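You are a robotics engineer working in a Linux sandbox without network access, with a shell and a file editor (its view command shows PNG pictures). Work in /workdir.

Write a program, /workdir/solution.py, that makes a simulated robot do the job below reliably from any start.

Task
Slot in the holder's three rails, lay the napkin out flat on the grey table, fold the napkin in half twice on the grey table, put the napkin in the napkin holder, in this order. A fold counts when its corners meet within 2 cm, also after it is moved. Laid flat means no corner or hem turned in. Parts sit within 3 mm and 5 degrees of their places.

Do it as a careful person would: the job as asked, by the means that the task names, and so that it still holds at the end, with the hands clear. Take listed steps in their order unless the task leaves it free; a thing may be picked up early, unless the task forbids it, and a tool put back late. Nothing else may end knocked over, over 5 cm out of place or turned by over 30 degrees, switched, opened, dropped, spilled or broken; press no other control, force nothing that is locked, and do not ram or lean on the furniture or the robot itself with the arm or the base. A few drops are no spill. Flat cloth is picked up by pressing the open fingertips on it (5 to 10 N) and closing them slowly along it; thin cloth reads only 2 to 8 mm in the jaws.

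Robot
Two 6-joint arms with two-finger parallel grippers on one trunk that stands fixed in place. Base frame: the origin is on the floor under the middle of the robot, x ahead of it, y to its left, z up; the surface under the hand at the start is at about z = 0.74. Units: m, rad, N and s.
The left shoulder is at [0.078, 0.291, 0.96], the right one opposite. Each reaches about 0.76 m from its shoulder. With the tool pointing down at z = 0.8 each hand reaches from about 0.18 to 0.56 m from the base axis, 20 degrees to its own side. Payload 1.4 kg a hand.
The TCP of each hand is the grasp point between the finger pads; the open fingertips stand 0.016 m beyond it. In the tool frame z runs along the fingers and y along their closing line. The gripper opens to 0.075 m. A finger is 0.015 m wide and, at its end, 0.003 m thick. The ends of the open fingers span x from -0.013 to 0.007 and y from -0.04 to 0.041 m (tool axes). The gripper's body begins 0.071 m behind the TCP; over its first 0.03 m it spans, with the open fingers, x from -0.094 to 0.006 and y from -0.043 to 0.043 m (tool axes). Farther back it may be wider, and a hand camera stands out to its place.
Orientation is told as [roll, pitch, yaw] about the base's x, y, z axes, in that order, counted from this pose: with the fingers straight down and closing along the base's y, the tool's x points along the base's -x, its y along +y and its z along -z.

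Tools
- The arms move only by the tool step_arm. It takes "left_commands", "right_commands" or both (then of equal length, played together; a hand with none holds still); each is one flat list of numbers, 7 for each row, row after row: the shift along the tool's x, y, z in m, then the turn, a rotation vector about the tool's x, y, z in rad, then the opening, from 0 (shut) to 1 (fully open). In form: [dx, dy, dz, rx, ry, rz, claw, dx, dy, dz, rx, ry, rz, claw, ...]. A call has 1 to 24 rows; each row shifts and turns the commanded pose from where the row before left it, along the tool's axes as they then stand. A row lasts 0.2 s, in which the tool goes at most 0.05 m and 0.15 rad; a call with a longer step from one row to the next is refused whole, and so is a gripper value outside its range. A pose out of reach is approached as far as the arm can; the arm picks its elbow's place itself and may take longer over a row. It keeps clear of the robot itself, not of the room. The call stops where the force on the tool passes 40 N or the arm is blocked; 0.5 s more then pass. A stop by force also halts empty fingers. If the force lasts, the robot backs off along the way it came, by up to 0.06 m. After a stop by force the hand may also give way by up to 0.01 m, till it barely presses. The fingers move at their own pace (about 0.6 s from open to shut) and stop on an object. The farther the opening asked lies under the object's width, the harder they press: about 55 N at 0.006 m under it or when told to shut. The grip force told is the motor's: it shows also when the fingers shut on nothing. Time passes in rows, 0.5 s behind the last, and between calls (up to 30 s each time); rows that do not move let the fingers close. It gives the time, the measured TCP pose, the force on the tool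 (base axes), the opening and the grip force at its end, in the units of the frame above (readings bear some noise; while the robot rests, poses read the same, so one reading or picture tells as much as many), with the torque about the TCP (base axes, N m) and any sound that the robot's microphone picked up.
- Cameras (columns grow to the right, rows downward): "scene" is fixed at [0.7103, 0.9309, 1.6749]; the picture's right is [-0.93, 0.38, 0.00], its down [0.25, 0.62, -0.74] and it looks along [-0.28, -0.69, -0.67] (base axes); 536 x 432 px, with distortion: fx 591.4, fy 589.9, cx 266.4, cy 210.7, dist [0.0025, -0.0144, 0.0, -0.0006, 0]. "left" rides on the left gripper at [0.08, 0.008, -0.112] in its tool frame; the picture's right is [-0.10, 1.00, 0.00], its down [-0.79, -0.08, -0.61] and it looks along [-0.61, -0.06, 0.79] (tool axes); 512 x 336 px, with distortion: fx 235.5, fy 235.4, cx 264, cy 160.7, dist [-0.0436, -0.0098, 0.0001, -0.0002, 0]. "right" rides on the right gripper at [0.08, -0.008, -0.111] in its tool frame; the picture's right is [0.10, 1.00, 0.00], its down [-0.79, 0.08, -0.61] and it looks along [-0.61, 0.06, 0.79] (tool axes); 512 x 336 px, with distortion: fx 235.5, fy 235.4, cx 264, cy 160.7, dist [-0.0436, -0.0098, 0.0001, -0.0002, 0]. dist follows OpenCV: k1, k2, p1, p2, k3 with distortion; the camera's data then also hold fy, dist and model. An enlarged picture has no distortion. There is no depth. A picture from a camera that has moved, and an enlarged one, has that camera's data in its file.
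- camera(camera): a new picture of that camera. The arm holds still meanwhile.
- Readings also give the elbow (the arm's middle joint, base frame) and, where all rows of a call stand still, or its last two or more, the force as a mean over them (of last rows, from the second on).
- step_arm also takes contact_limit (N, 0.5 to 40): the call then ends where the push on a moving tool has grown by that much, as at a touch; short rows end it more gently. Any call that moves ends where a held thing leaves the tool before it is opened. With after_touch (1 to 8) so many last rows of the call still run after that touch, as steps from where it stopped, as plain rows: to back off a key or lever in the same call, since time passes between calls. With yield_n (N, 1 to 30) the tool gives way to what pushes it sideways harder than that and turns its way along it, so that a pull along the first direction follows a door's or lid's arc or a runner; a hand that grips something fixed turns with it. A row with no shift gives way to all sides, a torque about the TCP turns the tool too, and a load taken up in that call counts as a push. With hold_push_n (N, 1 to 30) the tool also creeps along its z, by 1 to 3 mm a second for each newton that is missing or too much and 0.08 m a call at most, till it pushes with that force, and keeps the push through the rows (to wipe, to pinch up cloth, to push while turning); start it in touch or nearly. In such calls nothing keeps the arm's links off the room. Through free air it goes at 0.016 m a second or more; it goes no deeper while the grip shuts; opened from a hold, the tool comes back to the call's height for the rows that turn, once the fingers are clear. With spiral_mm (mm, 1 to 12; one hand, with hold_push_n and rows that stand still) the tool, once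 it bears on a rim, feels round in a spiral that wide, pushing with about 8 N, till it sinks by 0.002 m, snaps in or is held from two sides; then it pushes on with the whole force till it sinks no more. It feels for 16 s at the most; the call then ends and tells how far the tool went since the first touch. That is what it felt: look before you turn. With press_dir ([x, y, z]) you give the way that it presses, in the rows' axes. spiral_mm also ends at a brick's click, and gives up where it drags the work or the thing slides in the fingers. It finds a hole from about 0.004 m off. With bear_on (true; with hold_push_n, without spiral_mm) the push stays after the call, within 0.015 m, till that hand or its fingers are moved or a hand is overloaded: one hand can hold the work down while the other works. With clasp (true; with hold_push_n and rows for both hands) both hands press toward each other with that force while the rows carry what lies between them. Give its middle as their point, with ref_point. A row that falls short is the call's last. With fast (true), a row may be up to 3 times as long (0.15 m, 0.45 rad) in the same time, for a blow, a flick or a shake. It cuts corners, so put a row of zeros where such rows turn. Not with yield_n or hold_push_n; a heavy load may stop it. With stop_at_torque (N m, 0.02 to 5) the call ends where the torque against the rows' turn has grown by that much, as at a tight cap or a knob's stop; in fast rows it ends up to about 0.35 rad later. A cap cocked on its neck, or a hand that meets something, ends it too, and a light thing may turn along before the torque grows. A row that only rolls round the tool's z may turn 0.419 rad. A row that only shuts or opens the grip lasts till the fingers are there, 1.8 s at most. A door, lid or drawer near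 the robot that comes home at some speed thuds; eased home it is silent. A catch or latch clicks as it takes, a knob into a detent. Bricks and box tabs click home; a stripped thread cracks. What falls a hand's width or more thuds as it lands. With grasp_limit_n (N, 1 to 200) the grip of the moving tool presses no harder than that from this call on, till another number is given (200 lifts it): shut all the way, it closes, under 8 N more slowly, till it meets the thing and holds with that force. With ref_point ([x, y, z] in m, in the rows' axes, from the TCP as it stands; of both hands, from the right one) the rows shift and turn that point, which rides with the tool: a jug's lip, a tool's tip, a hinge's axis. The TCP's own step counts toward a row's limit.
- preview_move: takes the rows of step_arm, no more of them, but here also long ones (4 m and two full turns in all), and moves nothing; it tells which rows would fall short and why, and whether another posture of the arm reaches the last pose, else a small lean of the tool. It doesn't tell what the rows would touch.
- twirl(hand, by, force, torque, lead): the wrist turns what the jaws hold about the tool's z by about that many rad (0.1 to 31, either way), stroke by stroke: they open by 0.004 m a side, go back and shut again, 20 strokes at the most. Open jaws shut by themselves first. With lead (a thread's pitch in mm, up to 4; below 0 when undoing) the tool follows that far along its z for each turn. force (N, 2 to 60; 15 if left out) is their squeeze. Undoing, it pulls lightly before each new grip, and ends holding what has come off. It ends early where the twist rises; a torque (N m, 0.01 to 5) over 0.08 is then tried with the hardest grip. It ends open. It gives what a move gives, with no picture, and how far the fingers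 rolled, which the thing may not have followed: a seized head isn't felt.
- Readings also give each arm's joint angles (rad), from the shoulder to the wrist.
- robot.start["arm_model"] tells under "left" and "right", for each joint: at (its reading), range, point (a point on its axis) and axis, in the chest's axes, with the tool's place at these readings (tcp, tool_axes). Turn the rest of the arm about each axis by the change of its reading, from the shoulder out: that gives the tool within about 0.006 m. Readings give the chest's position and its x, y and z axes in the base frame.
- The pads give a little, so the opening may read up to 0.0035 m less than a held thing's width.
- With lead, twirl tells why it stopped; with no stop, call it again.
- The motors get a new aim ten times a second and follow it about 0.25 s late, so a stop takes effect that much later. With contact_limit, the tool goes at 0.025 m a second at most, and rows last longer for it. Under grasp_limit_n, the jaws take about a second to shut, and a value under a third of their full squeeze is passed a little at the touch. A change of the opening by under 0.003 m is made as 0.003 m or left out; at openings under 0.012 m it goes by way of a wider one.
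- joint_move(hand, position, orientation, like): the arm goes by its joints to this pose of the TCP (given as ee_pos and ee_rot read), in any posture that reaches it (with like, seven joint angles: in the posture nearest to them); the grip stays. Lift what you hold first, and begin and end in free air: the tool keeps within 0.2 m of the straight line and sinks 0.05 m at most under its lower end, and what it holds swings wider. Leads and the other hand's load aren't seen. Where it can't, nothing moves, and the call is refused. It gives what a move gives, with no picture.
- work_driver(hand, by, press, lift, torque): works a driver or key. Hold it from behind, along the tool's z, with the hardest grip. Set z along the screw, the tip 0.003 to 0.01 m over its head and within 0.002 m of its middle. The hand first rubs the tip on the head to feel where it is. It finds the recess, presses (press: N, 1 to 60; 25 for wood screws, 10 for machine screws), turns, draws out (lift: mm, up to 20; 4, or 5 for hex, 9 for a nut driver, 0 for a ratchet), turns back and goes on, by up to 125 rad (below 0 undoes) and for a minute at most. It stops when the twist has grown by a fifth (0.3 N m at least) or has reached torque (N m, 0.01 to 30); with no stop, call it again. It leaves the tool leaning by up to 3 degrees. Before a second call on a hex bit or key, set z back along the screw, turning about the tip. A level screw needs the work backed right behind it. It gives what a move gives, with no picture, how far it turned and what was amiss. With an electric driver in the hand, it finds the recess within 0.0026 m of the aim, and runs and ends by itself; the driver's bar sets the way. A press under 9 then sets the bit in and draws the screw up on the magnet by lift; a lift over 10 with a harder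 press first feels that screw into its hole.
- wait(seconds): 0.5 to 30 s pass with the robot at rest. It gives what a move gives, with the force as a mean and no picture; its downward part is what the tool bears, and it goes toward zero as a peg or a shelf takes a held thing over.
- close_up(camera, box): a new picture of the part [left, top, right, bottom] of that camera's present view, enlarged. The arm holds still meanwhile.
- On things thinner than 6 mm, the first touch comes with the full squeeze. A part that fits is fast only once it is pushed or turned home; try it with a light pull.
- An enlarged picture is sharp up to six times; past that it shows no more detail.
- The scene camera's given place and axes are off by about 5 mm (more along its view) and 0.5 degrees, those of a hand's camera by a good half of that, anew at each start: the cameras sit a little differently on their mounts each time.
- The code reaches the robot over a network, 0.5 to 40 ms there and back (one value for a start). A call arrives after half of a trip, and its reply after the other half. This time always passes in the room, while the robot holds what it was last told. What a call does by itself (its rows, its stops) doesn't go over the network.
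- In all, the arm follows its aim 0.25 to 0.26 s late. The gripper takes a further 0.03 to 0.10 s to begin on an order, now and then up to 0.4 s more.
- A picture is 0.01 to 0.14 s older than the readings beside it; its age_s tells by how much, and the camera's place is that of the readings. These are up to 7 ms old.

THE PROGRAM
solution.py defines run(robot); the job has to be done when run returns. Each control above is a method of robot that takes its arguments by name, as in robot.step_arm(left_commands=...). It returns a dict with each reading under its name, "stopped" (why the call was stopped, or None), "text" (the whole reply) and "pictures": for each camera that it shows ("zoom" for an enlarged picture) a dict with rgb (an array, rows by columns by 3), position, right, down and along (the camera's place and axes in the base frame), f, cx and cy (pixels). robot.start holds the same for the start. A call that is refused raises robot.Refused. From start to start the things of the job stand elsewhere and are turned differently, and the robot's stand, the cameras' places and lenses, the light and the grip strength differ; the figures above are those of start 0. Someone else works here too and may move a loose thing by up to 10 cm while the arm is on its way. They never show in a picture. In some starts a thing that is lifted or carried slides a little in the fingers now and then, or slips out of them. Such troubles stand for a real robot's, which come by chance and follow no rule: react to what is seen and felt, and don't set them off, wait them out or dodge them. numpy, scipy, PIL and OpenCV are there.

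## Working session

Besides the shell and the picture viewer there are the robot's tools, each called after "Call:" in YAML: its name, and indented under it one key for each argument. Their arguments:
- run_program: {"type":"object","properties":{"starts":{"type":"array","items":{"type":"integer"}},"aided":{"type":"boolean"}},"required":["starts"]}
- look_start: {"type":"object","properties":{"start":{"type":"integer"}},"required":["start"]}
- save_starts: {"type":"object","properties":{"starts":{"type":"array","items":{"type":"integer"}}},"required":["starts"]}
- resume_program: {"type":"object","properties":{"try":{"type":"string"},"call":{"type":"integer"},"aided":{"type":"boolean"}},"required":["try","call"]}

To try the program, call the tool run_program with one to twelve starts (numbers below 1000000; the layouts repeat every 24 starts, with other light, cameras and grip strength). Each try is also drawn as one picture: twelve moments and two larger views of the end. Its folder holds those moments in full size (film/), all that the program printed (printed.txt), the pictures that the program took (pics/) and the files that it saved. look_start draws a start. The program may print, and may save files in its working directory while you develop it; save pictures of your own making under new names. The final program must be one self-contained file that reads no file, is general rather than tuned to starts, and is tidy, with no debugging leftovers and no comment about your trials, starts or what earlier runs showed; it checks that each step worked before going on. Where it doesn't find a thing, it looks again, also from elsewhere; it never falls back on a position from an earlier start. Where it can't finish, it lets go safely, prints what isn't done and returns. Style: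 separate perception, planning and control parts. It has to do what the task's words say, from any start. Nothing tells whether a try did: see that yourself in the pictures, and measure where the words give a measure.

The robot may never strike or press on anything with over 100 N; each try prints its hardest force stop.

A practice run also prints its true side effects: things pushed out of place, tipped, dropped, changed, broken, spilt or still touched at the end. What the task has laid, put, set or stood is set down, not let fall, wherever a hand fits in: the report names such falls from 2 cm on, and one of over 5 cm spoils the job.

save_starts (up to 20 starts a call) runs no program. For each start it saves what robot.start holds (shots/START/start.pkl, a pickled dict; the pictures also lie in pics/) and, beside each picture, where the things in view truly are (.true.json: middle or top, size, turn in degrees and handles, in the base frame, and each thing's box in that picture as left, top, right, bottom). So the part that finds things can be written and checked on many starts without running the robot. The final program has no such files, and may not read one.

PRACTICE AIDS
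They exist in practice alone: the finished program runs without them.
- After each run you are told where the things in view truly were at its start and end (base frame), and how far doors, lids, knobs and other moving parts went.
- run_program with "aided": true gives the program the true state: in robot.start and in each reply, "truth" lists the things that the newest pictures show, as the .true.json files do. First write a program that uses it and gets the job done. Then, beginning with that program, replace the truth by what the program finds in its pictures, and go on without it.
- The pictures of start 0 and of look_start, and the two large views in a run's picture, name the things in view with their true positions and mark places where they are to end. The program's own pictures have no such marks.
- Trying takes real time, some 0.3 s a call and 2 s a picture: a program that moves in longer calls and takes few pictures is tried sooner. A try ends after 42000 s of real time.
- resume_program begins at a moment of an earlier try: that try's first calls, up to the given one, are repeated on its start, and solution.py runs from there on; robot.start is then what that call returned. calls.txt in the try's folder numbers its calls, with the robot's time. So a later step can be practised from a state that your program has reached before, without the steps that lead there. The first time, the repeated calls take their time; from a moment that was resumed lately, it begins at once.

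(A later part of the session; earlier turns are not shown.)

```bash
cd /workdir && cat parts/p30* parts/p32* parts/p10*; cat ly.py
```

```text
# =============================================================================
# Perception: the napkin
# =============================================================================

TABLE_CHART = Chart((0.1, -0.75), (0.9, 0.5), 0.002)


class Corner:
    """A tip of the napkin's outline. flaw is small where it looks like one of its own corners, lying flat."""

    def __init__(self, point, inward, hems, flaw):
        self.point, self.inward, self.hems, self.flaw = point, inward, hems, flaw


class Sight:
    """What one picture shows of purple cloth, drawn on the table's plan."""

    def __init__(self, view, z=TABLE_Z + 0.001):
        self.view, self.z = view, z
        points = TABLE_CHART.points(z)
        pixels = view.project(points)
        ahead = (points - view.pose.p) @ view.pose.R[:, 2] > 0.6 * np.linalg.norm(points - view.pose.p, axis=-1)
        self.known = ahead & view.shows(pixels, 2) & (view.sample(view.fingers, pixels) == 0)
        self.distance = np.where(self.known, np.linalg.norm(points - view.pose.p, axis=-1), np.inf)
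        self.purple = view.sample(view.purple, pixels) * self.known
        self.light = view.sample(view.light, pixels)
        strong = self.purple[self.purple > 0.18]
        self.level = 0.5 * np.median(strong) if strong.size else 0.18
        cloth = cv2.morphologyEx((self.purple > self.level).astype(np.uint8), cv2.MORPH_OPEN, np.ones((2, 2), np.uint8))
        self.cloth = ndimage.binary_fill_holes(cloth)

    @property
    def rim(self):
        return self.cloth & ndimage.binary_dilation(self.known & ~self.cloth)

    def outline(self, region):
        """Points 1.5 mm apart round the cloth that lies in the region, and which of them are truly seen."""
        labels = ndimage.label(self.cloth)[0]
        counts = np.bincount(labels[region & self.cloth], minlength=1)
        if counts.max() < 100:
            return np.zeros((0, 3)), np.zeros(0, bool)
        piece = labels == counts.argmax()
        near = ndimage.binary_dilation(piece, iterations=2)
        shade = np.where(ndimage.binary_erosion(piece), 2 * self.level, self.purple * near).astype(np.float32)
        fine = cv2.resize(shade, None, fx=3, fy=3, interpolation=cv2.INTER_LINEAR) > self.level
        ring = max(cv2.findContours(fine.astype(np.uint8), cv2.RETR_EXTERNAL, cv2.CHAIN_APPROX_NONE)[0], key=len)
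        ring = ndimage.gaussian_filter1d((ring[:, 0, ::-1] - 1) / 3, 2, axis=0, mode="wrap")
        if cv2.contourArea(ring.astype(np.float32), True) < 0:
            ring = ring[::-1]
        run = np.r_[0, np.cumsum(np.linalg.norm(np.diff(ring, axis=0), axis=1))] * TABLE_CHART.cell
        ring = np.stack([np.interp(np.arange(0, run[-1], 0.0015), run, ring[:, i]) for i in (0, 1)], axis=1)
        seen = ndimage.binary_erosion(self.known, iterations=2)[tuple(np.round(ring).astype(int).T)]
        return TABLE_CHART.point(ring, self.z), seen

    def corners(self, region):
        points, seen = self.outline(region)
        if len(points) < 60:
            return []
        back, on = np.roll(points, 13, axis=0) - points, np.roll(points, -13, axis=0) - points
        angles = np.arctan2(np.cross(on, back)[:, 2], (on * back).sum(axis=1)) % (2 * np.pi)
        tips = (angles == ndimage.minimum_filter1d(angles, 17, mode="wrap")) & (angles < np.radians(152))
        return [self.corner_at(points, i) for i in np.flatnonzero(tips)
                if seen.take(np.arange(i - 12, i + 13), mode="wrap").all()]

    def corner_at(self, points, index):
        """Fits the two hems that meet at this point of the outline."""
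        hems, wobble = [], 0.0
        for sign in (1, -1):
            hem = points.take(index + sign * np.arange(3, 19), axis=0, mode="wrap")
            _, spread, axes = np.linalg.svd(hem - hem.mean(axis=0))
            hems.append((hem.mean(axis=0), axes[0] * np.sign(axes[0] @ (hem[-1] - hem[0]))))
            wobble += spread[1] / 4
        (first, one), (second, two) = hems
        angle, inward = np.arccos(np.clip(one @ two, -1, 1)), unit(one + two)
        meet = first + one * np.linalg.lstsq(np.c_[one, -two], second - first, rcond=None)[0][0]
        blunt = norm(meet - points[index])
        point = meet if blunt < 0.005 else points[index]
        wedge = np.array([point + a * one + b * two for a in np.linspace(0.005, 0.03, 7) for b in np.linspace(0.005, 0.03, 7)])
        shading = ndimage.map_coordinates(self.light, TABLE_CHART.index(wedge).T, order=1).std()
        flaws = np.array([(angle - np.pi / 2) / 0.2, wobble / 0.001, blunt / 0.003, shading / 0.06])
        corner = Corner(point, inward, (one, two), norm(flaws))
        corner.flaws = flaws  #DEV
        return corner


class Napkin:
    """The napkin as several pictures show it together. found is False if none does."""

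    def __init__(self, sights, keep_out=None):
        self.sights = sights
        nearest = np.argmin([sight.distance for sight in sights], axis=0)
        known = np.any([sight.known for sight in sights], axis=0)
        cloth = np.take_along_axis(np.array([sight.cloth for sight in sights]), nearest[None], axis=0)[0]
        labels = ndimage.label(cloth if keep_out is None else cloth & ~keep_out)[0]
        counts = np.bincount(labels[labels > 0], minlength=1)
        self.found = counts.max() * TABLE_CHART.cell ** 2 > 0.004
        if not self.found:
            return
        self.mask = ndimage.binary_fill_holes(labels == counts.argmax())
        self.points = TABLE_CHART.point(np.argwhere(self.mask), TABLE_Z)
        self.centre, self.area = self.points.mean(axis=0), len(self.points) * TABLE_CHART.cell ** 2
        self.unseen = TABLE_CHART.point(np.argwhere(ndimage.binary_dilation(self.mask, iterations=6) & ~known & ~self.mask),
                                        TABLE_Z)
        self.corners = []
        for corner in sorted((c for sight in sights for c in sight.corners(self.mask)), key=lambda c: c.flaw):
            if all(norm(corner.point - other.point) > 0.025 for other in self.corners):
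                self.corners.append(corner)

    def spots(self, toward):
        """Places where both open fingers stand well on the cloth, those ahead of its middle in this direction first."""
        depth = ndimage.distance_transform_edt(self.mask)[self.mask] * TABLE_CHART.cell
        inside = self.points[depth >= min(0.04, depth.max())]
        front = ((inside - self.centre) @ toward).max()
        return [inside[np.linalg.norm(inside - self.centre - part * front * toward, axis=1).argmin()] for part in (1.0, 0.7, 0.4, 0.0)]


class Sheet:
    """The napkin lying as a rectangle: frame is its middle, half its half sizes."""

    RIM = np.array([point for s in np.linspace(-1, 1, 12, endpoint=False) for point in ((s, -1), (1, s), (-s, 1), (-1, -s))])

    def __init__(self, frame, half):
        self.frame, self.half = frame, np.array(half, float)

    @classmethod
    def around(cls, napkin, half, yaw):
        """The rectangle of these half sizes, the longer one first, that covers the napkin best, turned as near to yaw as can be."""
        box = cv2.boxPoints(cv2.minAreaRect(napkin.points[:, :2].astype(np.float32)))
        longer = max(box[1] - box[0], box[2] - box[1], key=norm)
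        period = np.pi / 2 if half[0] == half[1] else np.pi
        return cls(flat_pose(at_height(box.mean(axis=0), TABLE_Z), yaw + wrap(heading(longer) - yaw, period)), half)

    def at(self, u, v):
        """The point at these parts of the half sizes."""
        return self.frame @ [u * self.half[0], v * self.half[1], 0.0]

    def outline_in(self, sight):
        local = self.frame.inverse() @ TABLE_CHART.points(TABLE_Z)
        points, seen = sight.outline((np.abs(local[..., :2]) < self.half + 0.02).all(axis=-1))
        return points[seen]

    def fitted(self, points, give=0.004):
        """The rectangle that fits outline points best. Its half sizes may give by about so much."""
        sheet = self
        for scale in (0.02, 0.01, 0.005, 0.003, 0.003):
            local = (sheet.frame.inverse() @ points)[:, :2]
            axis = (np.abs(local) - sheet.half).argmax(axis=1)
            normal = np.eye(2)[axis] * np.sign(local)
            errors = (local * normal).sum(axis=1) - sheet.half[axis]
            slopes = np.c_[normal, local[:, 0] * normal[:, 1] - local[:, 1] * normal[:, 0], np.abs(normal)]
            weights = 1 / (1 + (errors / scale) ** 2) / 0.01 ** 2
            firm = 1 / np.square([0.03, 0.03, 0.3, give, give])
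            step = np.linalg.solve(slopes.T @ (weights[:, None] * slopes) + np.diag(firm),
                                   slopes.T @ (weights * errors) + firm * np.r_[0, 0, 0, self.half - sheet.half])
            sheet = Sheet(sheet.frame @ flat_pose([step[0], step[1], 0.0], step[2]), sheet.half + step[3:])
        return sheet

    def faults(self, sight, points):
        """How far the cloth's outline strays from each point of the rim; nan where the picture doesn't show."""
        rim = np.array([self.at(u, v) for u, v in self.RIM])
        shown = ndimage.map_coordinates(ndimage.binary_erosion(sight.known, iterations=6), TABLE_CHART.index(rim).T, order=0)
        if len(points) == 0:
            return np.full(len(rim), np.nan)
        gaps = np.linalg.norm(rim[:, None, :2] - points[None, :, :2], axis=-1).min(axis=1)
        return np.where(shown, gaps, np.nan)


def measure_sheet(sight, half, yaw, keep_out):
    """The cloth in a picture as a rectangle of about these half sizes, and its rim's faults. None if there is none."""
    napkin = Napkin([sight], keep_out)
    guess = Sheet.around(napkin, half, yaw) if napkin.found else None
    points = [] if guess is None else guess.outline_in(sight)
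    if len(points) < 150:
        return None
    sheet = guess.fitted(points)
    return sheet, sheet.faults(sight, points)


# =============================================================================
# Geometry
# =============================================================================

UP = np.array([0.0, 0.0, 1.0])
FINGERS_DOWN = np.diag([-1.0, 1.0, -1.0])


def unit(v):
    v = np.asarray(v, float)
    return v / max(np.linalg.norm(v), 1e-12)


def norm(v):
    return float(np.linalg.norm(v))


def rot(vector):
    return cv2.Rodrigues(np.asarray(vector, float).reshape(3, 1))[0]


def rotvec(matrix):
    sine = np.array([matrix[2, 1] - matrix[1, 2], matrix[0, 2] - matrix[2, 0], matrix[1, 0] - matrix[0, 1]]) / 2
    angle = np.arctan2(norm(sine), (np.trace(matrix) - 1) / 2)
    return unit(sine) * angle if angle < 3 else Rotation.from_matrix(matrix).as_rotvec()


def heading(v):
    return float(np.arctan2(v[1], v[0]))


def direction(angle):
    return np.array([np.cos(angle), np.sin(angle), 0.0])


def wrap(angle, period=2 * np.pi):
    return (angle + period / 2) % period - period / 2


def at_height(point, z):
    return np.array([point[0], point[1], z], float)


class Pose:
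    """A rigid frame: origin p and axes R (columns)."""

    def __init__(self, p=(0.0, 0.0, 0.0), R=None):
        self.p = np.array(p, float)
        self.R = np.eye(3) if R is None else np.array(R, float)

    def __matmul__(self, other):
        if isinstance(other, Pose):
            return Pose(self.R @ other.p + self.p, self.R @ other.R)
        return np.asarray(other, float) @ self.R.T + self.p

    def inverse(self):
        return Pose(-self.R.T @ self.p, self.R.T)

    def shifted(self, shift):
        return Pose(self.p + shift, self.R)

    def turned(self, vector, pivot=None):
        pivot = self.p if pivot is None else pivot
        turn = rot(vector)
        return Pose(pivot + turn @ (self.p - pivot), turn @ self.R)

    def toward(self, other, part):
        return Pose(self.p + part * (other.p - self.p), self.R @ rot(part * rotvec(self.R.T @ other.R)))

    def error_to(self, other):
        """The shift and the turn, in base axes, that lead to another frame."""
        return np.r_[other.p - self.p, rotvec(other.R @ self.R.T)]

    def gap(self, other):
        """Distance and angle to another frame."""
        return norm(other.p - self.p), norm(rotvec(self.R.T @ other.R))

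    @property
    def yaw(self):
        return heading(self.R[:, 0])


def flat_pose(point, yaw):
    return Pose(point, rot(yaw * UP))


def tool_axes(yaw, lean=(0.0, 0.0)):
    """Fingers down and turned by yaw, then leaning toward the level vector lean by its length."""
    return rot([lean[1], -lean[0], 0.0]) @ rot(yaw * UP) @ FINGERS_DOWN
import sys,glob,re,ast,numpy as np
# per stage: layers 2,3,4 (bottom to top of the quarter) relative to layer 1, in the sheet frame
for g in sys.argv[1:]:
  for d in sorted(glob.glob('runs/'+g)):
    o=None; out=[]; n4=0; laid=0
    LL=open(d+'/log.txt').readlines()
    for i,l in enumerate(LL):
        if l.startswith('SHEET') and o is not None: m=re.findall(r'\[([^\]]*)\]',l); out.append('{'+'x'.join(m[1].replace('.','').split())+' r'+m[2].split()[0][:-1]+'}') if m[2].split() else 0
        if l.startswith(('  scooped','  far')): out.append(' '.join(l.split()))
        if l.startswith(('ERROR','HALT','Traceback')): out.append(l[:80])
        if not l.startswith('NAPKIN'): continue
        nx=[x for x in LL[i:i+4] if x.startswith('SHEET')]; qy=float(nx[0].split(']')[1].split()[0]) if nx else -1.53
        tag=l.split()[1]; c=np.array(ast.literal_eval(l[l.index('[['):l.index(']]')+2]))[:,:2].astype(float)
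        def fr(y): return c[o]@np.array([[np.cos(y),-np.sin(y)],[np.sin(y),np.cos(y)]])
        f=lambda v:','.join(str(int(round(x))) for x in v)
        mx=int(np.linalg.norm(c[:,None]-c[None],axis=-1).max())
        if tag=='z-pinched':
            far=np.argsort(c[:,1])[:2]; near=np.argsort(c[:,1])[2:]; far=far[np.argsort(c[far,0])]; near=near[np.argsort(c[near,0])]; o=[far[0],far[1],near[1],near[0]]; n4=laid=0
            out.append('\n  pinch L%d R%d'%(np.linalg.norm(c[o[2]]-c[o[3]]),np.linalg.norm(c[o[0]]-c[o[1]])))
        elif o is None: continue
        elif tag in('z-before','z-ready','z-mid','check2') or tag=='z-laid' and not laid: p=fr(-.55); out.append(f'{tag[2:]} F{f(p[1]-p[0])} N{f(p[2]-p[3])}'); laid=1
        elif tag in('check4','under','z-tow','z-shut'):
            p=fr(np.pi-.3 if not n4 else qy)*[1,-1]; out.append(('\n    ' if tag in('check4',) and not n4 else '')+f'{tag} '+' '.join(f(q-p[0]) for q in p[1:])+f' ={mx}'); n4+=1
    print(d[5:],' | '.join(out))
```

```bash
cd /workdir && cat t66.py; ls runs | tail -14; for r in runs/09[1-4]*; do echo $r; grep -E "^HEM|held|hem across|  corner" $r/log.txt; done; python ly.py '09[1-4]*'
```

```text
from lib import *
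import re,ast
def hem(run,tag):
    l=[l for l in open(glob.glob(f'runs/{run}*/log.txt')[0]) if l.startswith('HEM '+tag+' ')][0]; return np.array(ast.literal_eval(l[l.index('[['):]))
for run in ('085','086','087'):
  for d in recs(run+'*'):
    if d['tag']=='pinched':
        p=d['pose'][d['cam']]; s=1 if d['cam']=='left' else -1
        e=hems_beside(Sight(d['view']),flat_pose(p@FINGERTIP-s*.005*LEFT,wrap(heading(p.R[:,1]),np.pi))); print(run,d['cam'],None if e is None else ((e*1000).round(),e.mean().round(4),np.ptp(e).round(4)))
for run in ('091','092','093'):
  hy={'091':.205,'092':.205,'093':.305}[run]; own=flat_pose([.39,.02,TABLE_Z],-.55)
  for d in recs(run+'*'):
    if d['cam']!='left' or d['tag'] not in('at','out','mid'): continue
    c=np.array([t for t in d['truth'] if t['name']=='napkin'][0]['own_corners'])
    if d['tag']=='at': r=corner_on_finger(d['view'],own,.026); c=own.inverse()@c; print(run,'at',(r*1000).round(),(c[c[:,0]<.1]*1000).round().tolist())
    else:
        fr=flat_pose([.37,.02,TABLE_Z],-.3)@Pose([.07,-.055,0]); r=lower_hem(Sight(d['view'],TABLE_Z+.002),fr,.07 if d['tag']=='out' else .05); c=fr.inverse()@c
        print(run,d['tag'],r and ((fr.inverse()@r.p*1000).round(),round(r.yaw+.3,2)),(c[c[:,2]<.01]*1000).round().tolist())
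081_start114
082_start114
083_start114
084_start114
085_start114
086_start123
087_start117
088_start117
089_start123
090_start114
091_start114
092_start114
093_start123
094_start117
runs/091_start114
  corner left (-1, np.float64(1.0)) 134 [-1.   0.9  0. ] -0.012
  corner left (1, np.float64(1.0)) 133 [ 0.6 -3.3  0. ] 0.004
  corner right (-1, np.float64(-1.0)) 129 [-0.2  7.6  0. ] 0.003
  corner right (1, np.float64(-1.0)) 135 [6.4 3.9 0. ] 0.057
HEM before 0.002 0.0406 [[-11, -5, 1], [327, 1, 1], [330, -3, 1], [-6, -4, 4], [18, -143, 37], [82, -186, 70]]
  corner left (-1, 1) 130 [-10.9  -7.4   0. ] 0.052
HEM ready 0.0729 0.002 [[-28, -5, 20], [307, 8, 1], [311, 4, 1], [-22, -1, 22], [13, 13, 122], [47, -96, 92]]
  hem across [0.012 0.024]
  hem across [-0.021  0.007]
HEM at 0.0729 0.002 [[-23, -24, 28], [304, 10, 1], [307, 6, 1], [-18, -24, 30], [28, -54, 38], [42, -135, 44]]
HEM aside 0.002 0.002 [[-22, -28, 34], [304, 10, 1], [307, 6, 1], [-18, -29, 34], [13, -47, 13], [42, -135, 43]]
HEM top 0.002 0.002 [[-74, -31, 364], [-35, -37, 33], [-13, -33, 34], [-70, -30, 360], [-58, -47, 327], [-60, -132, 329]]
HEM out 0.002 0.002 [[180, -30, 188], [71, -53, 1], [76, -48, 1], [184, -30, 185], [201, -45, 153], [200, -134, 155]]
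HEM mid 0.002 0.002 [[52, -27, 77], [63, -56, 1], [68, -52, 1], [56, -27, 77], [84, -45, 53], [82, -133, 57]]
HEM land 0.002 0.002 [[1, -27, 33], [58, -57, 1], [63, -52, 1], [5, -26, 33], [35, -45, 12], [31, -133, 13]]
HEM open 0.0726 0.0749 [[2, -31, 37], [58, -57, 1], [63, -52, 1], [9, -21, 38], [54, -58, 47], [29, -115, 46]]
runs/092_start114
  corner left (-1, np.float64(1.0)) 134 [-1.   0.9  0. ] -0.012
  corner left (1, np.float64(1.0)) 132 [ 0.5 -3.3  0. ] 0.005
  corner right (-1, np.float64(-1.0)) 128 [-0.2  7.3  0. ] 0.002
  corner right (1, np.float64(-1.0)) 116 [6.4 3.4 0. ] 0.058
HEM before 0.0017 0.0409 [[1, -3, 1], [336, -24, 1], [321, 15, 1], [-16, -1, 1], [15, -142, 37], [81, -186, 70]]
  corner left (-1, 1) 136 [-17.1  -6.3   0. ] 0.107
HEM ready 0.0729 0.002 [[-15, -14, 8], [321, -17, 1], [305, 20, 1], [-26, -20, 11], [12, 13, 122], [53, -97, 93]]
  hem across [0.001 0.031]
  hem across [-0.026  0.014]
HEM at 0.0729 0.002 [[-9, -3, 13], [321, -17, 1], [305, 20, 1], [-19, -6, 25], [26, -54, 39], [45, -127, 25]]
HEM at2 0.0726 0.002 [[-10, -9, 23], [321, -17, 1], [305, 20, 1], [-20, -15, 33], [19, -69, 41], [46, -127, 25]]
HEM aside 0.002 0.002 [[-4, -5, 27], [321, -17, 1], [305, 20, 1], [-15, -11, 38], [11, -47, 14], [46, -127, 25]]
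HEM out 0.002 0.002 [[193, -7, 172], [57, -80, 1], [75, -42, 1], [190, -12, 186], [203, -45, 154], [201, -126, 153]]
  held [-20. -10.  18.]
HEM mid 0.002 0.002 [[136, -57, 79], [64, -75, 1], [88, -39, 1], [126, -62, 92], [150, -98, 66], [148, -176, 67]]
HEM land 0.002 0.002 [[90, -53, 25], [58, -72, 1], [84, -36, 1], [79, -57, 37], [104, -93, 15], [101, -172, 15]]
HEM open 0.0726 0.0729 [[89, -52, 22], [58, -72, 1], [84, -36, 1], [74, -53, 33], [122, -102, 44], [99, -152, 45]]
runs/093_start123
  corner left (-1, np.float64(1.0)) 132 [-2.4  0.3  0. ] 0.005
  corner left (1, np.float64(1.0)) 147 [23.3 -4.3  0. ] -0.011
  corner right (-1, np.float64(-1.0)) 130 [0.6 4.  0. ] -0.014
  corner right (1, np.float64(-1.0)) 142 [12.3  0.1  0. ] 0.006
HEM before 0.002 0.0401 [[-1, -15, 1], [335, -11, 1], [319, 25, 3], [-16, -18, 1], [18, -144, 37], [81, -188, 66]]
  corner left (-1, 1) 137 [-23.1 -16.7   0. ] 0.135
HEM ready 0.0731 0.0017 [[8, -20, 1], [332, -4, 1], [320, 33, 4], [-3, -27, 1], [12, 11, 122], [59, -86, 94]]
  hem across [-0.002  0.045]
  hem across [-0.036  0.025]
HEM at 0.0731 0.002 [[1, 3, 20], [329, -1, 1], [315, 35, 4], [-10, -5, 29], [28, -54, 39], [52, -115, 28]]
HEM at2 0.0731 0.002 [[2, -4, 29], [329, -1, 1], [315, 35, 4], [-9, -12, 36], [21, -68, 43], [53, -115, 28]]
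HEM aside 0.0082 0.002 [[2, -1, 26], [329, -1, 1], [315, 35, 4], [-6, -8, 35], [15, -46, 19], [53, -114, 28]]
HEM out 0.002 0.002 [[200, -3, 172], [75, -94, 1], [91, -50, 1], [196, -9, 184], [199, -45, 151], [207, -113, 153]]
  held [-13.  -7.  23.]
HEM mid 0.002 0.002 [[160, -68, 75], [85, -86, 1], [108, -46, 1], [151, -75, 85], [164, -110, 60], [165, -177, 67]]
HEM land 0.002 0.002 [[113, -63, 19], [83, -86, 1], [107, -45, 1], [106, -67, 34], [123, -104, 14], [122, -171, 14]]
HEM open 0.0731 0.0728 [[118, -56, 9], [83, -84, 1], [107, -44, 1], [110, -57, 13], [141, -114, 44], [120, -153, 45]]
runs/094_start117
  corner left (-1, np.float64(1.0)) 134 [-3.  -2.1  0. ] -0.012
  corner left (1, np.float64(1.0)) 136 [0.8 6.6 0. ] -0.021
  corner right (-1, np.float64(-1.0)) 105 [-3.6  0.7  0. ] -0.025
  corner right (1, np.float64(-1.0)) 134 [2.1 1.1 0. ] 0.017
HEM before 0.0019 0.0409 [[-31, -16, 1], [303, 8, 2], [311, 5, 1], [-27, -6, 1], [22, -143, 39], [83, -183, 68]]
  corner left (-1, 1) 143 [-24.3  -2.5   0. ] 0.048
HEM ready 0.0729 0.0018 [[-8, -64, 1], [296, 5, 2], [304, 0, 1], [-10, -54, 1], [11, 12, 120], [61, -102, 94]]
  hem across [-0.016  0.039]
091_start114 
  pinch L295 R295 | laid F4,-3 N5,2 | before F3,-4 N5,1 | ready F4,-5 N6,4 | mid F4,6 N4,1 | far None | 
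    check4 -5,5 56,49 63,44 =78 | {192x173 r22} | check4 -5,5 55,49 62,46 =78 | {200x179 r17} | check4 -5,5 55,49 62,45 =78 | {205x178 r19} | under -4,5 54,52 62,49 =79 | scooped 0.003 | z-tow -3,3 34,47 51,46 =69 | check4 2,1 38,27 42,22 =46 | {181x169 r16}
092_start114 
  pinch L297 R284 | laid F-15,38 N-16,2 | before F-15,39 N-16,2 | ready F-16,37 N-11,-5 | mid F14,40 N-8,-7 | 
    check4 -26,36 -17,29 -36,30 =46 | {164x167 r15} | check4 -28,36 -17,27 -38,29 =48 | {172x168 r14} | check4 -26,36 -13,27 -35,29 =45 | {175x169 r12} | under -28,33 -18,27 -41,26 =48 | scooped 0.0026 | z-tow -27,37 -19,29 -41,30 =51 | check4 -17,39 -22,36 -30,34 =45 | {172x172 r21}
093_start123 
  pinch L294 R292 | laid F-16,35 N-15,-2 | before F-16,36 N-15,-3 | ready F-12,37 N-11,-7 | mid F12,45 N-7,-9 | 
    check4 -24,41 -32,36 -42,36 =55 | {163x182 r22} | check4 -29,39 -38,37 -44,34 =56 | {159x174 r26} | check4 -29,37 -38,35 -44,32 =54 | {159x170 r28} | under -31,37 -35,35 -44,32 =54 | scooped 0.0027 | z-tow -29,38 -31,35 -40,33 =52 | check4 -24,39 -25,34 -36,35 =50 | {162x173 r18}
094_start117 
  pinch L266 R295 | laid F-8,3 N-6,-12 | before F-8,3 N-5,-10 | ready F-8,5 N2,-9
```

```bash
cd /workdir && cat parts/p42*; cat mock2.py; python t66.py 2>&1 | tail -50
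```

```text
def tip_pose(tip, axes):
    """The tool's pose that has its fingertips at this point."""
    return Pose(np.asarray(tip, float) - axes @ FINGERTIP, axes)


def outward(arm, point):
    return direction(heading(np.asarray(point) - arm.chain.base))


def carry_pose(tip, yaw, lean=0.0):
    """The fingers leaning by so much about their closing line, away from the camera's side."""
    return tip_pose(tip, tool_axes(yaw, lean * direction(yaw)))


def arms_apart(joints):
    """The gap between two arms at these joint angles."""
    return balls_apart(*(arm.chain.body(q) for arm, q in joints.items()))


def clearance(poses):
    return arms_apart({arm: arm.chain.solve(pose)[0] for arm, pose in poses.items()})


def route_clearance(joints, stages):
    """The least gap between the arms, or one and the stand, on swings through stages of joint angles."""
    gaps = []
    for stage in stages:
        for part in np.linspace(0.1, 1, 10):
            now = {arm: q + part * (stage.get(arm, q) - q) for arm, q in joints.items()}
            gaps += [arms_apart(now)] + [arm.chain.off_stand(now[arm]) + 0.013 for arm in stage]
        joints = {**joints, **stage}
    return min(gaps)


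def plan_route(joints, goals, idle):
    """Stages of poses that take the arms from these joint angles to their goals, clear of the robot. Idle arms may make way."""
    singly = [{arm: pose} for arm, pose in goals.items()]
    aside = {arm: rest_pose(arm) for arm in joints if arm in goals or arm in idle}
    halfway = {arm: arm.chain.forward((joints[arm] + arm.chain.solve(pose)[0]) / 2) for arm, pose in goals.items()}
    routes = [[goals], singly, singly[::-1]]
    routes += [[{arm: pose.shifted([out, 0.0, 0.0]) for arm, pose in halfway.items()}, goals] for out in (0.05, 0.1)]
    routes += [[{arm: pose}, goals] for arm, pose in aside.items()] + [[aside, goals]]
    best = (-np.inf, None)
    for route in routes:
        gap = route_clearance(joints, [{arm: arm.chain.solve(pose)[0] for arm, pose in stage.items()} for stage in route])
        best = (gap, route) if gap > best[0] + 0.003 else best
        if gap > 0.025:
            break
    if best[0] < .025 or best[1] is not routes[0]: log(f'  ROUTE gap {best[0]:.3f}', [i for i, r in enumerate(routes) if r is best[1]], [[a.name for a in s] for s in best[1]])  #DEV
    return best[1]


def off_holder(arm, q, holder):
    """How far the hand, but for its fingertips, keeps from the holder."""
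    balls = np.delete(arm.chain.body(q)[9:], 8, axis=0)
    return min(off_box(balls, holder, (BASE_HALF, BASE_HALF, POST_TOP)), balls_apart(balls, np.c_[holder @ PEARLS, [0.011] * 4]))


def can_hold(arm, pose):
    """Whether the arm reaches this pose clear of the stand."""
    q, reached = arm.chain.solve(pose)
    return reached and arm.chain.off_stand(q) > 0.018


def arching(begin, end, part, up):
    """The pose that has gone part of the way from one pose to another, and up of the way in height."""
    pose = begin.toward(end, part)
    return Pose(at_height(pose.p, begin.toward(end, up).p[2]), pose.R)


def can_pinch(arm, pose, holder):
    """Whether the arm reaches this low pose with something to spare, clear of the stand and the holder."""
    wrist = pose @ [-0.044, 0.0, -0.185] - arm.chain.base
    if norm(wrist[:2]) > 0.55 or abs(wrap(tool_yaw(pose) - heading(wrist))) > 2.0:
        return False
    q, reached = arm.chain.solve(pose.shifted(0.008 * outward(arm, pose.p)))
    return reached and arm.chain.off_stand(q) > 0.022 and off_holder(arm, q, holder) > 0.003


def pinch_pose(arm, point, yaw, swerve, holder, lean=0.0):
    """A reachable pose with both fingertips level at this point, turned from yaw by swerve at most, and its cost.

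    It leans by lean or more, if it can."""
    turns = np.arange(-int(swerve / 0.13), int(swerve / 0.13) + 1) * 0.13
    for cost, turn, lean in sorted((abs(turn) + 0.8 * abs(part - lean), turn, part) for turn in turns
                                   for part in np.arange(-6, 7) * 0.1):
        pose = carry_pose(point, yaw + turn, lean)
        if can_pinch(arm, pose, holder):
            return pose, cost
    return None, np.inf


def view_pose(arm, target, yaw, height, slant=0.31):
    """A reachable pose from which the arm's camera, about so high, sees the target clear of the fingers."""
    sight = unit([-0.3, 0.0, 0.95])
    for back in np.arange(0.0, 0.4, 0.03):
        for lift in (height, height - 0.03, height - 0.06):
            eye = target + lift * (UP - slant * direction(yaw)) - back * outward(arm, target)
            eye[0] = max(eye[0], NEAREST_X)
            axes = tool_axes(yaw)
            turn = np.cross(axes @ sight, unit(target - eye))
            axes = rot(unit(turn) * np.arcsin(norm(turn))) @ axes
            pose = Pose(eye - axes @ arm.mount.p, axes)
            q, reached = arm.chain.solve(pose)
            if reached and pose.p[0] > NEAREST_X and pose.p[2] > TABLE_Z + 0.1 and arm.chain.off_stand(q) > 0.02:
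                return pose
    return None


def rest_pose(arm):
    return carry_pose([0.29, 0.42 * arm.side, 0.94], 0.0)


def tool_yaw(pose):
    """The yaw that tool_axes takes for this pose, lean aside."""
    lean = np.cross(-UP, pose.R[:, 2])
    upright = rot(-unit(lean) * np.arccos(np.clip(-pose.R[2, 2], -1, 1))) @ pose.R
    return heading(-upright[:, 0])
from mock import *
import lib
for H in eval(sys.argv[1]):
    m,b=bench(0,H); f=Folder(b); b.rest(b.arms); lib.DEV['judge']=lambda *a:True
    lib.cloth_across=lambda *a:np.array([-.01,.01]); lib.corner_in_jaws=lambda *a:None; lib.far_corner=lambda *a:None
    sl=f.hands.slide
    def slide(spots,motion): r=sl(spots,motion); m.poly=motion@m.poly; return r
    f.hands.slide=slide
    def wrapm(name,half,get=lambda r,*a:r):
        o=getattr(f,name)
        def g(*a): r=o(*a); m.poly=rect(get(r,*a),half); print(H,name,round(m.t),round(m.mingap,3),round(m.minstand,3)); m.mingap=m.minstand=1; return r
        setattr(f,name,g)
    wrapm('turn_hem',QUARTERED); wrapm('tow_in',QUARTERED); wrapm('lay',HALVED,lambda *a:half_place(b.holder))
    fr=flat_pose(Spreader(b).place(.44,0),0); m.poly=rect(fr,SPREAD)
    s=f.halve(b.check_sheet(fr,SPREAD)); s=f.quarter(s); print(f.put_in_holder(s))
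085 left (array([-147.,  149.]), np.float64(0.0008), np.float64(0.2965))
085 right (array([-147.,  129.]), np.float64(-0.009), np.float64(0.2761))
086 left (array([-148.,  152.]), np.float64(0.0024), np.float64(0.2999))
086 right (array([-145.,  127.]), np.float64(-0.0092), np.float64(0.2722))
087 left (array([-152.,  155.]), np.float64(0.0013), np.float64(0.3065))
087 right (array([-145.,  142.]), np.float64(-0.0016), np.float64(0.2865))
091 at [-34. -38.  26.] [[-34.0, -31.0, 28.0], [-29.0, -32.0, 30.0]]
091 mid (array([ 5., -8.,  0.]), -0.15) [[-8.0, -9.0, 1.0], [-4.0, -4.0, 1.0]]
092 at [-30.  -2.  26.] [[-26.0, -9.0, 13.0], [-36.0, -13.0, 25.0]]
092 out (array([-14.,  -4.,   0.]), 0.25) [[-15.0, -32.0, 1.0], [4.0, 7.0, 1.0]]
092 mid (array([1., 5., 0.]), 0.05) [[-7.0, -26.0, 1.0], [16.0, 9.0, 1.0]]
093 at [-31. -15.  26.] [[-22.0, -14.0, 20.0], [-33.0, -21.0, 29.0]]
093 out (array([ -5., -23.,   0.]), 0.34) [[1.0, -55.0, 1.0], [16.0, -11.0, 1.0]]
093 mid (array([ 12., -13.,   0.]), 0.1) [[11.0, -48.0, 1.0], [34.0, -7.0, 1.0]]
```

```bash
cd /workdir && cat sv.py; grep -E "pic .*over" runs/09[1-3]*/log.txt; python sv.py '091*,092*,093*' left over 3 1.2
```

```text
# python sv.py run cam tagprefix cols scale [crop l,t,r,b] [slice]
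from lib import *
import re
ims=[]; os.system('rm -f view/a.png')
for run in sum([sorted(glob.glob('runs/'+g)) for g in sys.argv[1].split(',')],[]):
  for cam in sys.argv[2].split(','):
    L=[m for m in re.findall(r'  pic (\d+) (\w+) (\S+)',open(run+'/log.txt').read()) if m[1]==cam and any(m[2].startswith(t) for t in sys.argv[3].split(','))]
    for n,c,t in eval('L[%s]'%(sys.argv[7] if len(sys.argv)>7 else ':')):
        d=pickle.load(open(f'{run}/rec/{int(n):03d}.pkl','rb')); im=cv2.imdecode(d['pic']['rgb'],1); sc=float(sys.argv[5])
        if c=='scene': im=cv2.resize(im,(512,412))[38:374]
        if len(sys.argv)>6 and sys.argv[6]!='-': l,t0,r,bm=eval(sys.argv[6]); im=im[t0:bm,l:r]
        im=cv2.resize(im,None,fx=sc,fy=sc,interpolation=cv2.INTER_AREA if sc<1 else cv2.INTER_CUBIC); text(im,f"{run.split('start')[-1]}:{n} {t}"); ims.append(im)
grid(ims,'view/a.png',int(sys.argv[4])); print(len(ims))
runs/091_start114/log.txt:  pic 1 left over
runs/091_start114/log.txt:  pic 4 right over
runs/091_start114/log.txt:  pic 33 left over
runs/092_start114/log.txt:  pic 1 left over
runs/092_start114/log.txt:  pic 4 right over
runs/092_start114/log.txt:  pic 36 left over
runs/093_start123/log.txt:  pic 1 left over
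runs/093_start123/log.txt:  pic 4 right over
runs/093_start123/log.txt:  pic 36 left over
6
```

View /workdir/view/a.png

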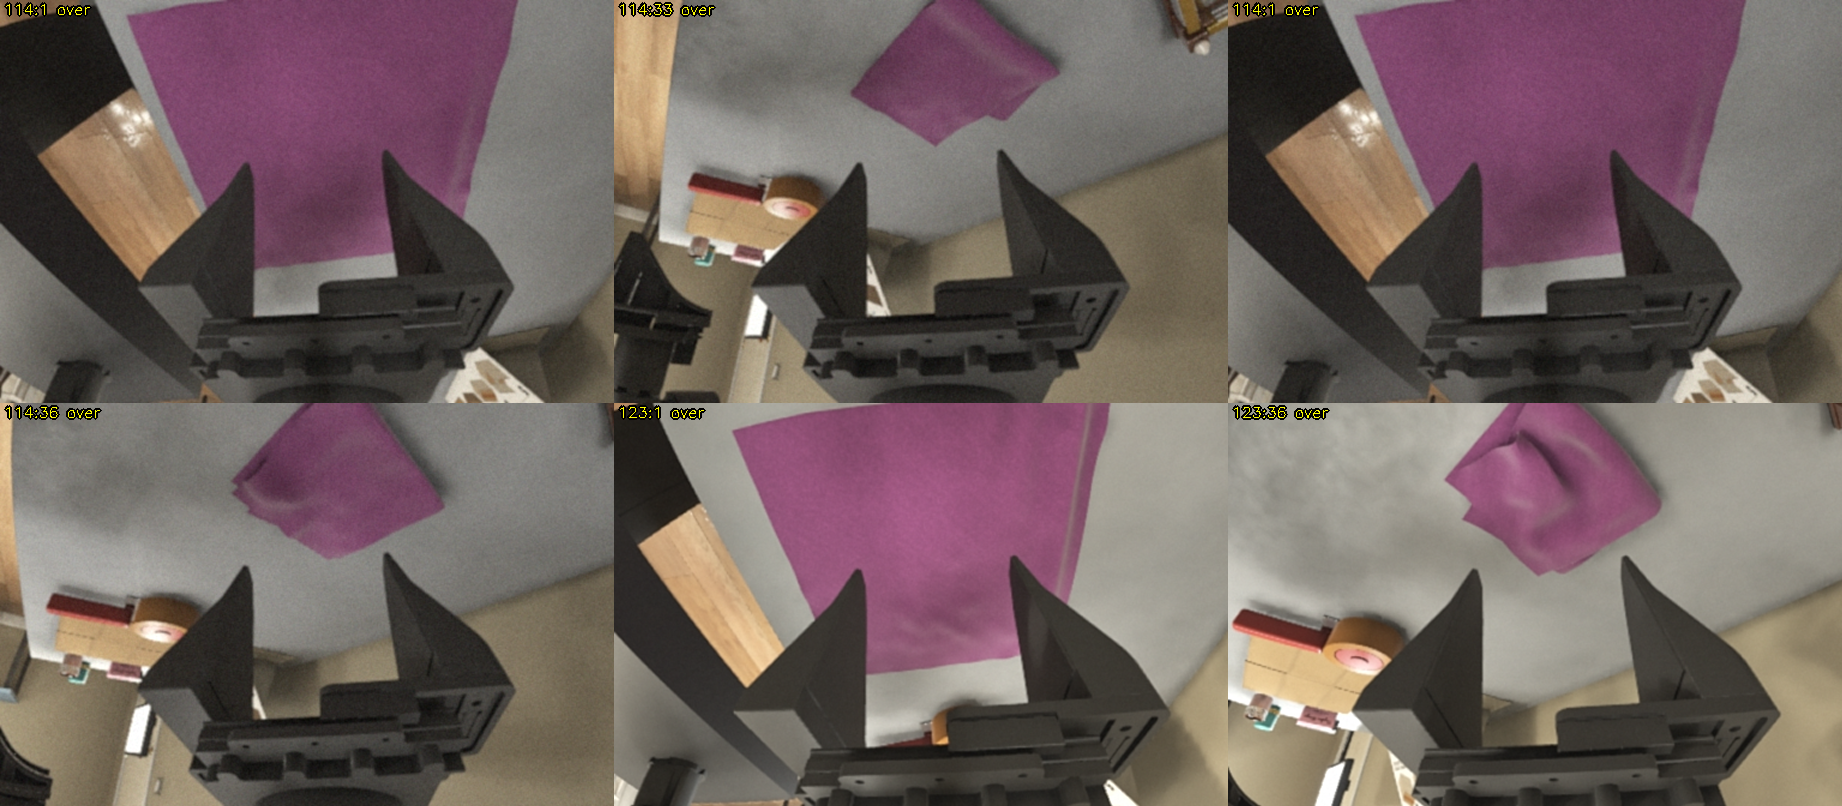

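```bash
cd /workdir && cat t65.py; python t65.py '07[3-9]*' '08*' '09*'; grep -E "slips|pressed" runs/09[1-4]*/log.txt | head -40
```

```text
import glob,re,ast,sys,numpy as np
for d in sorted(sum([glob.glob('runs/'+g) for g in sys.argv[1:]],[])):
    LL=open(d+'/log.txt').readlines()
    def N(tag): 
        l=[l for l in LL if l.startswith('NAPKIN '+tag)]
        return np.array(ast.literal_eval(l[0][l[0].index('[['):l[0].index(']]')+2]))[:,:2] if l else None
    a,b,c=N('check1'),N('z-pinched'),N('z-laid')
    if a is None or b is None: continue
    i0=[i for i,l in enumerate(LL) if l.startswith('FOLD')][0]; i1=[i for i,l in enumerate(LL) if l.startswith('NAPKIN z-pinched')][0]
    s=d[5:8]+' '+d[-3:]
    for h,ids in (('l',np.argsort(a[:,1])[2:]),('r',np.argsort(a[:,1])[:2])):
        ids=ids[np.argsort(a[ids,0])]
        tips=[[float(v) for v in re.search(r'tip=\[([^\]]*)',l).group(1).split()] for l in LL[i0:i1] if f' {h} n=' in l]
        g=(c[ids[1]]-c[ids[0]])@[.52,.85]
        s+=f' | {h} mid {a[ids,0].mean():.0f} moved {(b-a)[ids,0].tolist()} x {[round(t[0]) for t in tips[-5:]]} z {[round(t[2]-740) for t in tips[-3:]]} gap {g:.0f}'
    print(s)
080 114 | l mid 434 moved [14, -23] x [429, 430, 428, 430, 428] z [1, 1, 13] gap 1 | r mid 423 moved [17, -25] x [422, 422, 420, 418, 420] z [2, 2, 15] gap -3
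081 114 | l mid 434 moved [14, -22] x [431, 430, 429, 431, 428] z [1, 2, 11] gap 2 | r mid 423 moved [19, -22] x [422, 422, 421, 419, 422] z [2, 2, 15] gap -0
082 114 | l mid 434 moved [16, -22] x [430, 431, 430, 431, 430] z [2, 1, 11] gap 1 | r mid 423 moved [20, -22] x [423, 422, 421, 421, 423] z [2, 2, 16] gap -1
083 114 | l mid 434 moved [17, -20] x [430, 431, 431, 431, 430] z [2, 3, 10] gap 1 | r mid 423 moved [21, -22] x [419, 421, 421, 422, 424] z [3, 3, 17] gap -1
084 114 | l mid 434 moved [16, -20] x [429, 430, 429, 431, 430] z [1, 2, 12] gap -1 | r mid 423 moved [24, -27] x [423, 423, 423, 420, 423] z [2, 2, 15] gap 27
085 114 | l mid 434 moved [20, -18] x [430, 432, 431, 433, 433] z [1, 2, 13] gap 4 | r mid 423 moved [19, -22] x [422, 423, 422, 421, 423] z [2, 2, 15] gap -1
086 123 | l mid 414 moved [20, -7] x [409, 409, 409, 409, 412] z [1, 1, 16] gap 2 | r mid 422 moved [13, -21] x [407, 409, 408, 405, 408] z [1, 1, 13] gap -6
087 117 | l mid 396 moved [23, -18] x [405, 406, 407, 408, 408] z [5, 6, 19] gap 2 | r mid 416 moved [23, -17] x [407, 408, 408, 408, 414] z [3, 3, 17] gap 3
088 117 | l mid 396 moved [23, -17] x [408, 410, 410, 410, 406] z [4, 4, 4] gap 0 | r mid 416 moved [22, -18] x [406, 406, 407, 408, 413] z [3, 3, 17] gap 2
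089 123 | l mid 414 moved [21, -5] x [410, 410, 412, 412, 412] z [3, 3, 11] gap 4 | r mid 422 moved [15, -23] x [405, 405, 407, 407, 409] z [2, 2, 13] gap -8
090 114 | l mid 434 moved [14, -21] x [430, 430, 428, 430, 429] z [1, 2, 13] gap 5 | r mid 423 moved [22, -23] x [422, 422, 422, 421, 424] z [2, 2, 15] gap -8
091 114 | l mid 434 moved [18, -21] x [429, 431, 430, 432, 430] z [1, 2, 10] gap 2 | r mid 423 moved [18, -21] x [422, 422, 422, 420, 422] z [2, 2, 16] gap -3
092 114 | l mid 434 moved [14, -23] x [432, 431, 431, 432, 430] z [2, 2, 13] gap 2 | r mid 423 moved [39, -11] x [428, 424, 423, 418, 422] z [2, 2, 15] gap 38
093 123 | l mid 414 moved [15, -12] x [408, 409, 408, 409, 408] z [1, 3, 10] gap -2 | r mid 422 moved [34, 2] x [405, 405, 407, 410, 410] z [3, 3, 14] gap 35
094 117 | l mid 396 moved [26, -38] x [407, 408, 407, 405, 407] z [3, 4, 12] gap -12 | r mid 416 moved [21, -18] x [411, 408, 407, 408, 412] z [2, 2, 17] gap 3
runs/091_start114/log.txt:  slips {'left': np.float64(0.9), 'right': np.float64(-1.5)}
runs/091_start114/log.txt:  pressed left [-1.2 -0.3 -1. ] tilt -0.3
runs/091_start114/log.txt:  pressed right [ 0.1  0.8 -0.5] tilt 0.2
runs/091_start114/log.txt:  pressed right [-0.9 -1.3 -0.8] tilt -0.1
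runs/091_start114/log.txt:  pressed right [-1.1 -0.9 -2.2] tilt -0.2
runs/091_start114/log.txt:  pressed right [ 0.1 -0.3 -0.4] tilt 0.3
runs/092_start114/log.txt:  slips {'left': np.float64(-1.1), 'right': np.float64(-2.6)}
runs/092_start114/log.txt:  slips {'left': np.float64(0.9), 'right': np.float64(0.3)}
runs/092_start114/log.txt:  pressed left [-0.3  0.1 -0.3] tilt 0.1
runs/092_start114/log.txt:  pressed right [-0.6 -0.3 -0.2] tilt 0.4
runs/092_start114/log.txt:  slips {'right': np.float64(-3.8)}
runs/092_start114/log.txt:  slips {'right': np.float64(1.4)}
runs/092_start114/log.txt:  pressed right [-1.5 -0.4 -0.8] tilt -0.1
runs/092_start114/log.txt:  pressed right [ 0.5 -1.  -0.4] tilt -0.0
runs/092_start114/log.txt:  pressed right [-0.3 -0.7 -0.9] tilt -0.2
runs/092_start114/log.txt:  pressed right [-1.6  0.4 -1.8] tilt 0.1
runs/093_start123/log.txt:  slips {'left': np.float64(-1.1), 'right': np.float64(-0.5)}
runs/093_start123/log.txt:  pressed left [-1.2  0.2 -0.7] tilt -0.1
runs/093_start123/log.txt:  pressed right [0.2 0.2 0.4] tilt 0.3
runs/093_start123/log.txt:  slips {'right': np.float64(-0.5)}
runs/093_start123/log.txt:  pressed right [-1.  -0.2 -0.1] tilt -0.1
runs/093_start123/log.txt:  pressed right [-0.2 -0.3 -1.6] tilt 0.6
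runs/093_start123/log.txt:  pressed right [ 0.9 -0.7 -1.8] tilt -0.1
runs/093_start123/log.txt:  pressed right [-1.   0.1 -1.8] tilt 0.2
runs/094_start117/log.txt:  slips {'left': np.float64(1.1), 'right': np.float64(1.8)}
runs/094_start117/log.txt:  pressed left [-0.3  1.1 -1. ] tilt -0.1
runs/094_start117/log.txt:  pressed right [-0.9 -0.4  0. ] tilt -0.2
```

```bash
cd /workdir && grep -n -A6 "def hovering\|def backed_off" parts/*; python sv.py '09[1-4]*' right trace,mid,out 4 0.9
```

```text
parts/p44_grips.py:61:def backed_off(pose, back=0.09):
parts/p44_grips.py-62-    return pose.shifted(-back * pose.R[:, 2])
parts/p44_grips.py-63-
parts/p44_grips.py-64-
parts/p44_grips.py:65:def hovering(pose):
parts/p44_grips.py-66-    return pose.shifted(0.08 * UP)
parts/p44_grips.py-67-
parts/p44_grips.py-68-
parts/p44_grips.py-69-def grip_choices(napkin):
parts/p44_grips.py-70-    """The corner-like tips, and the outermost points all round."""
parts/p44_grips.py-71-    choices = [corner for corner in napkin.corners if corner.flaw < 3.5]
12
```

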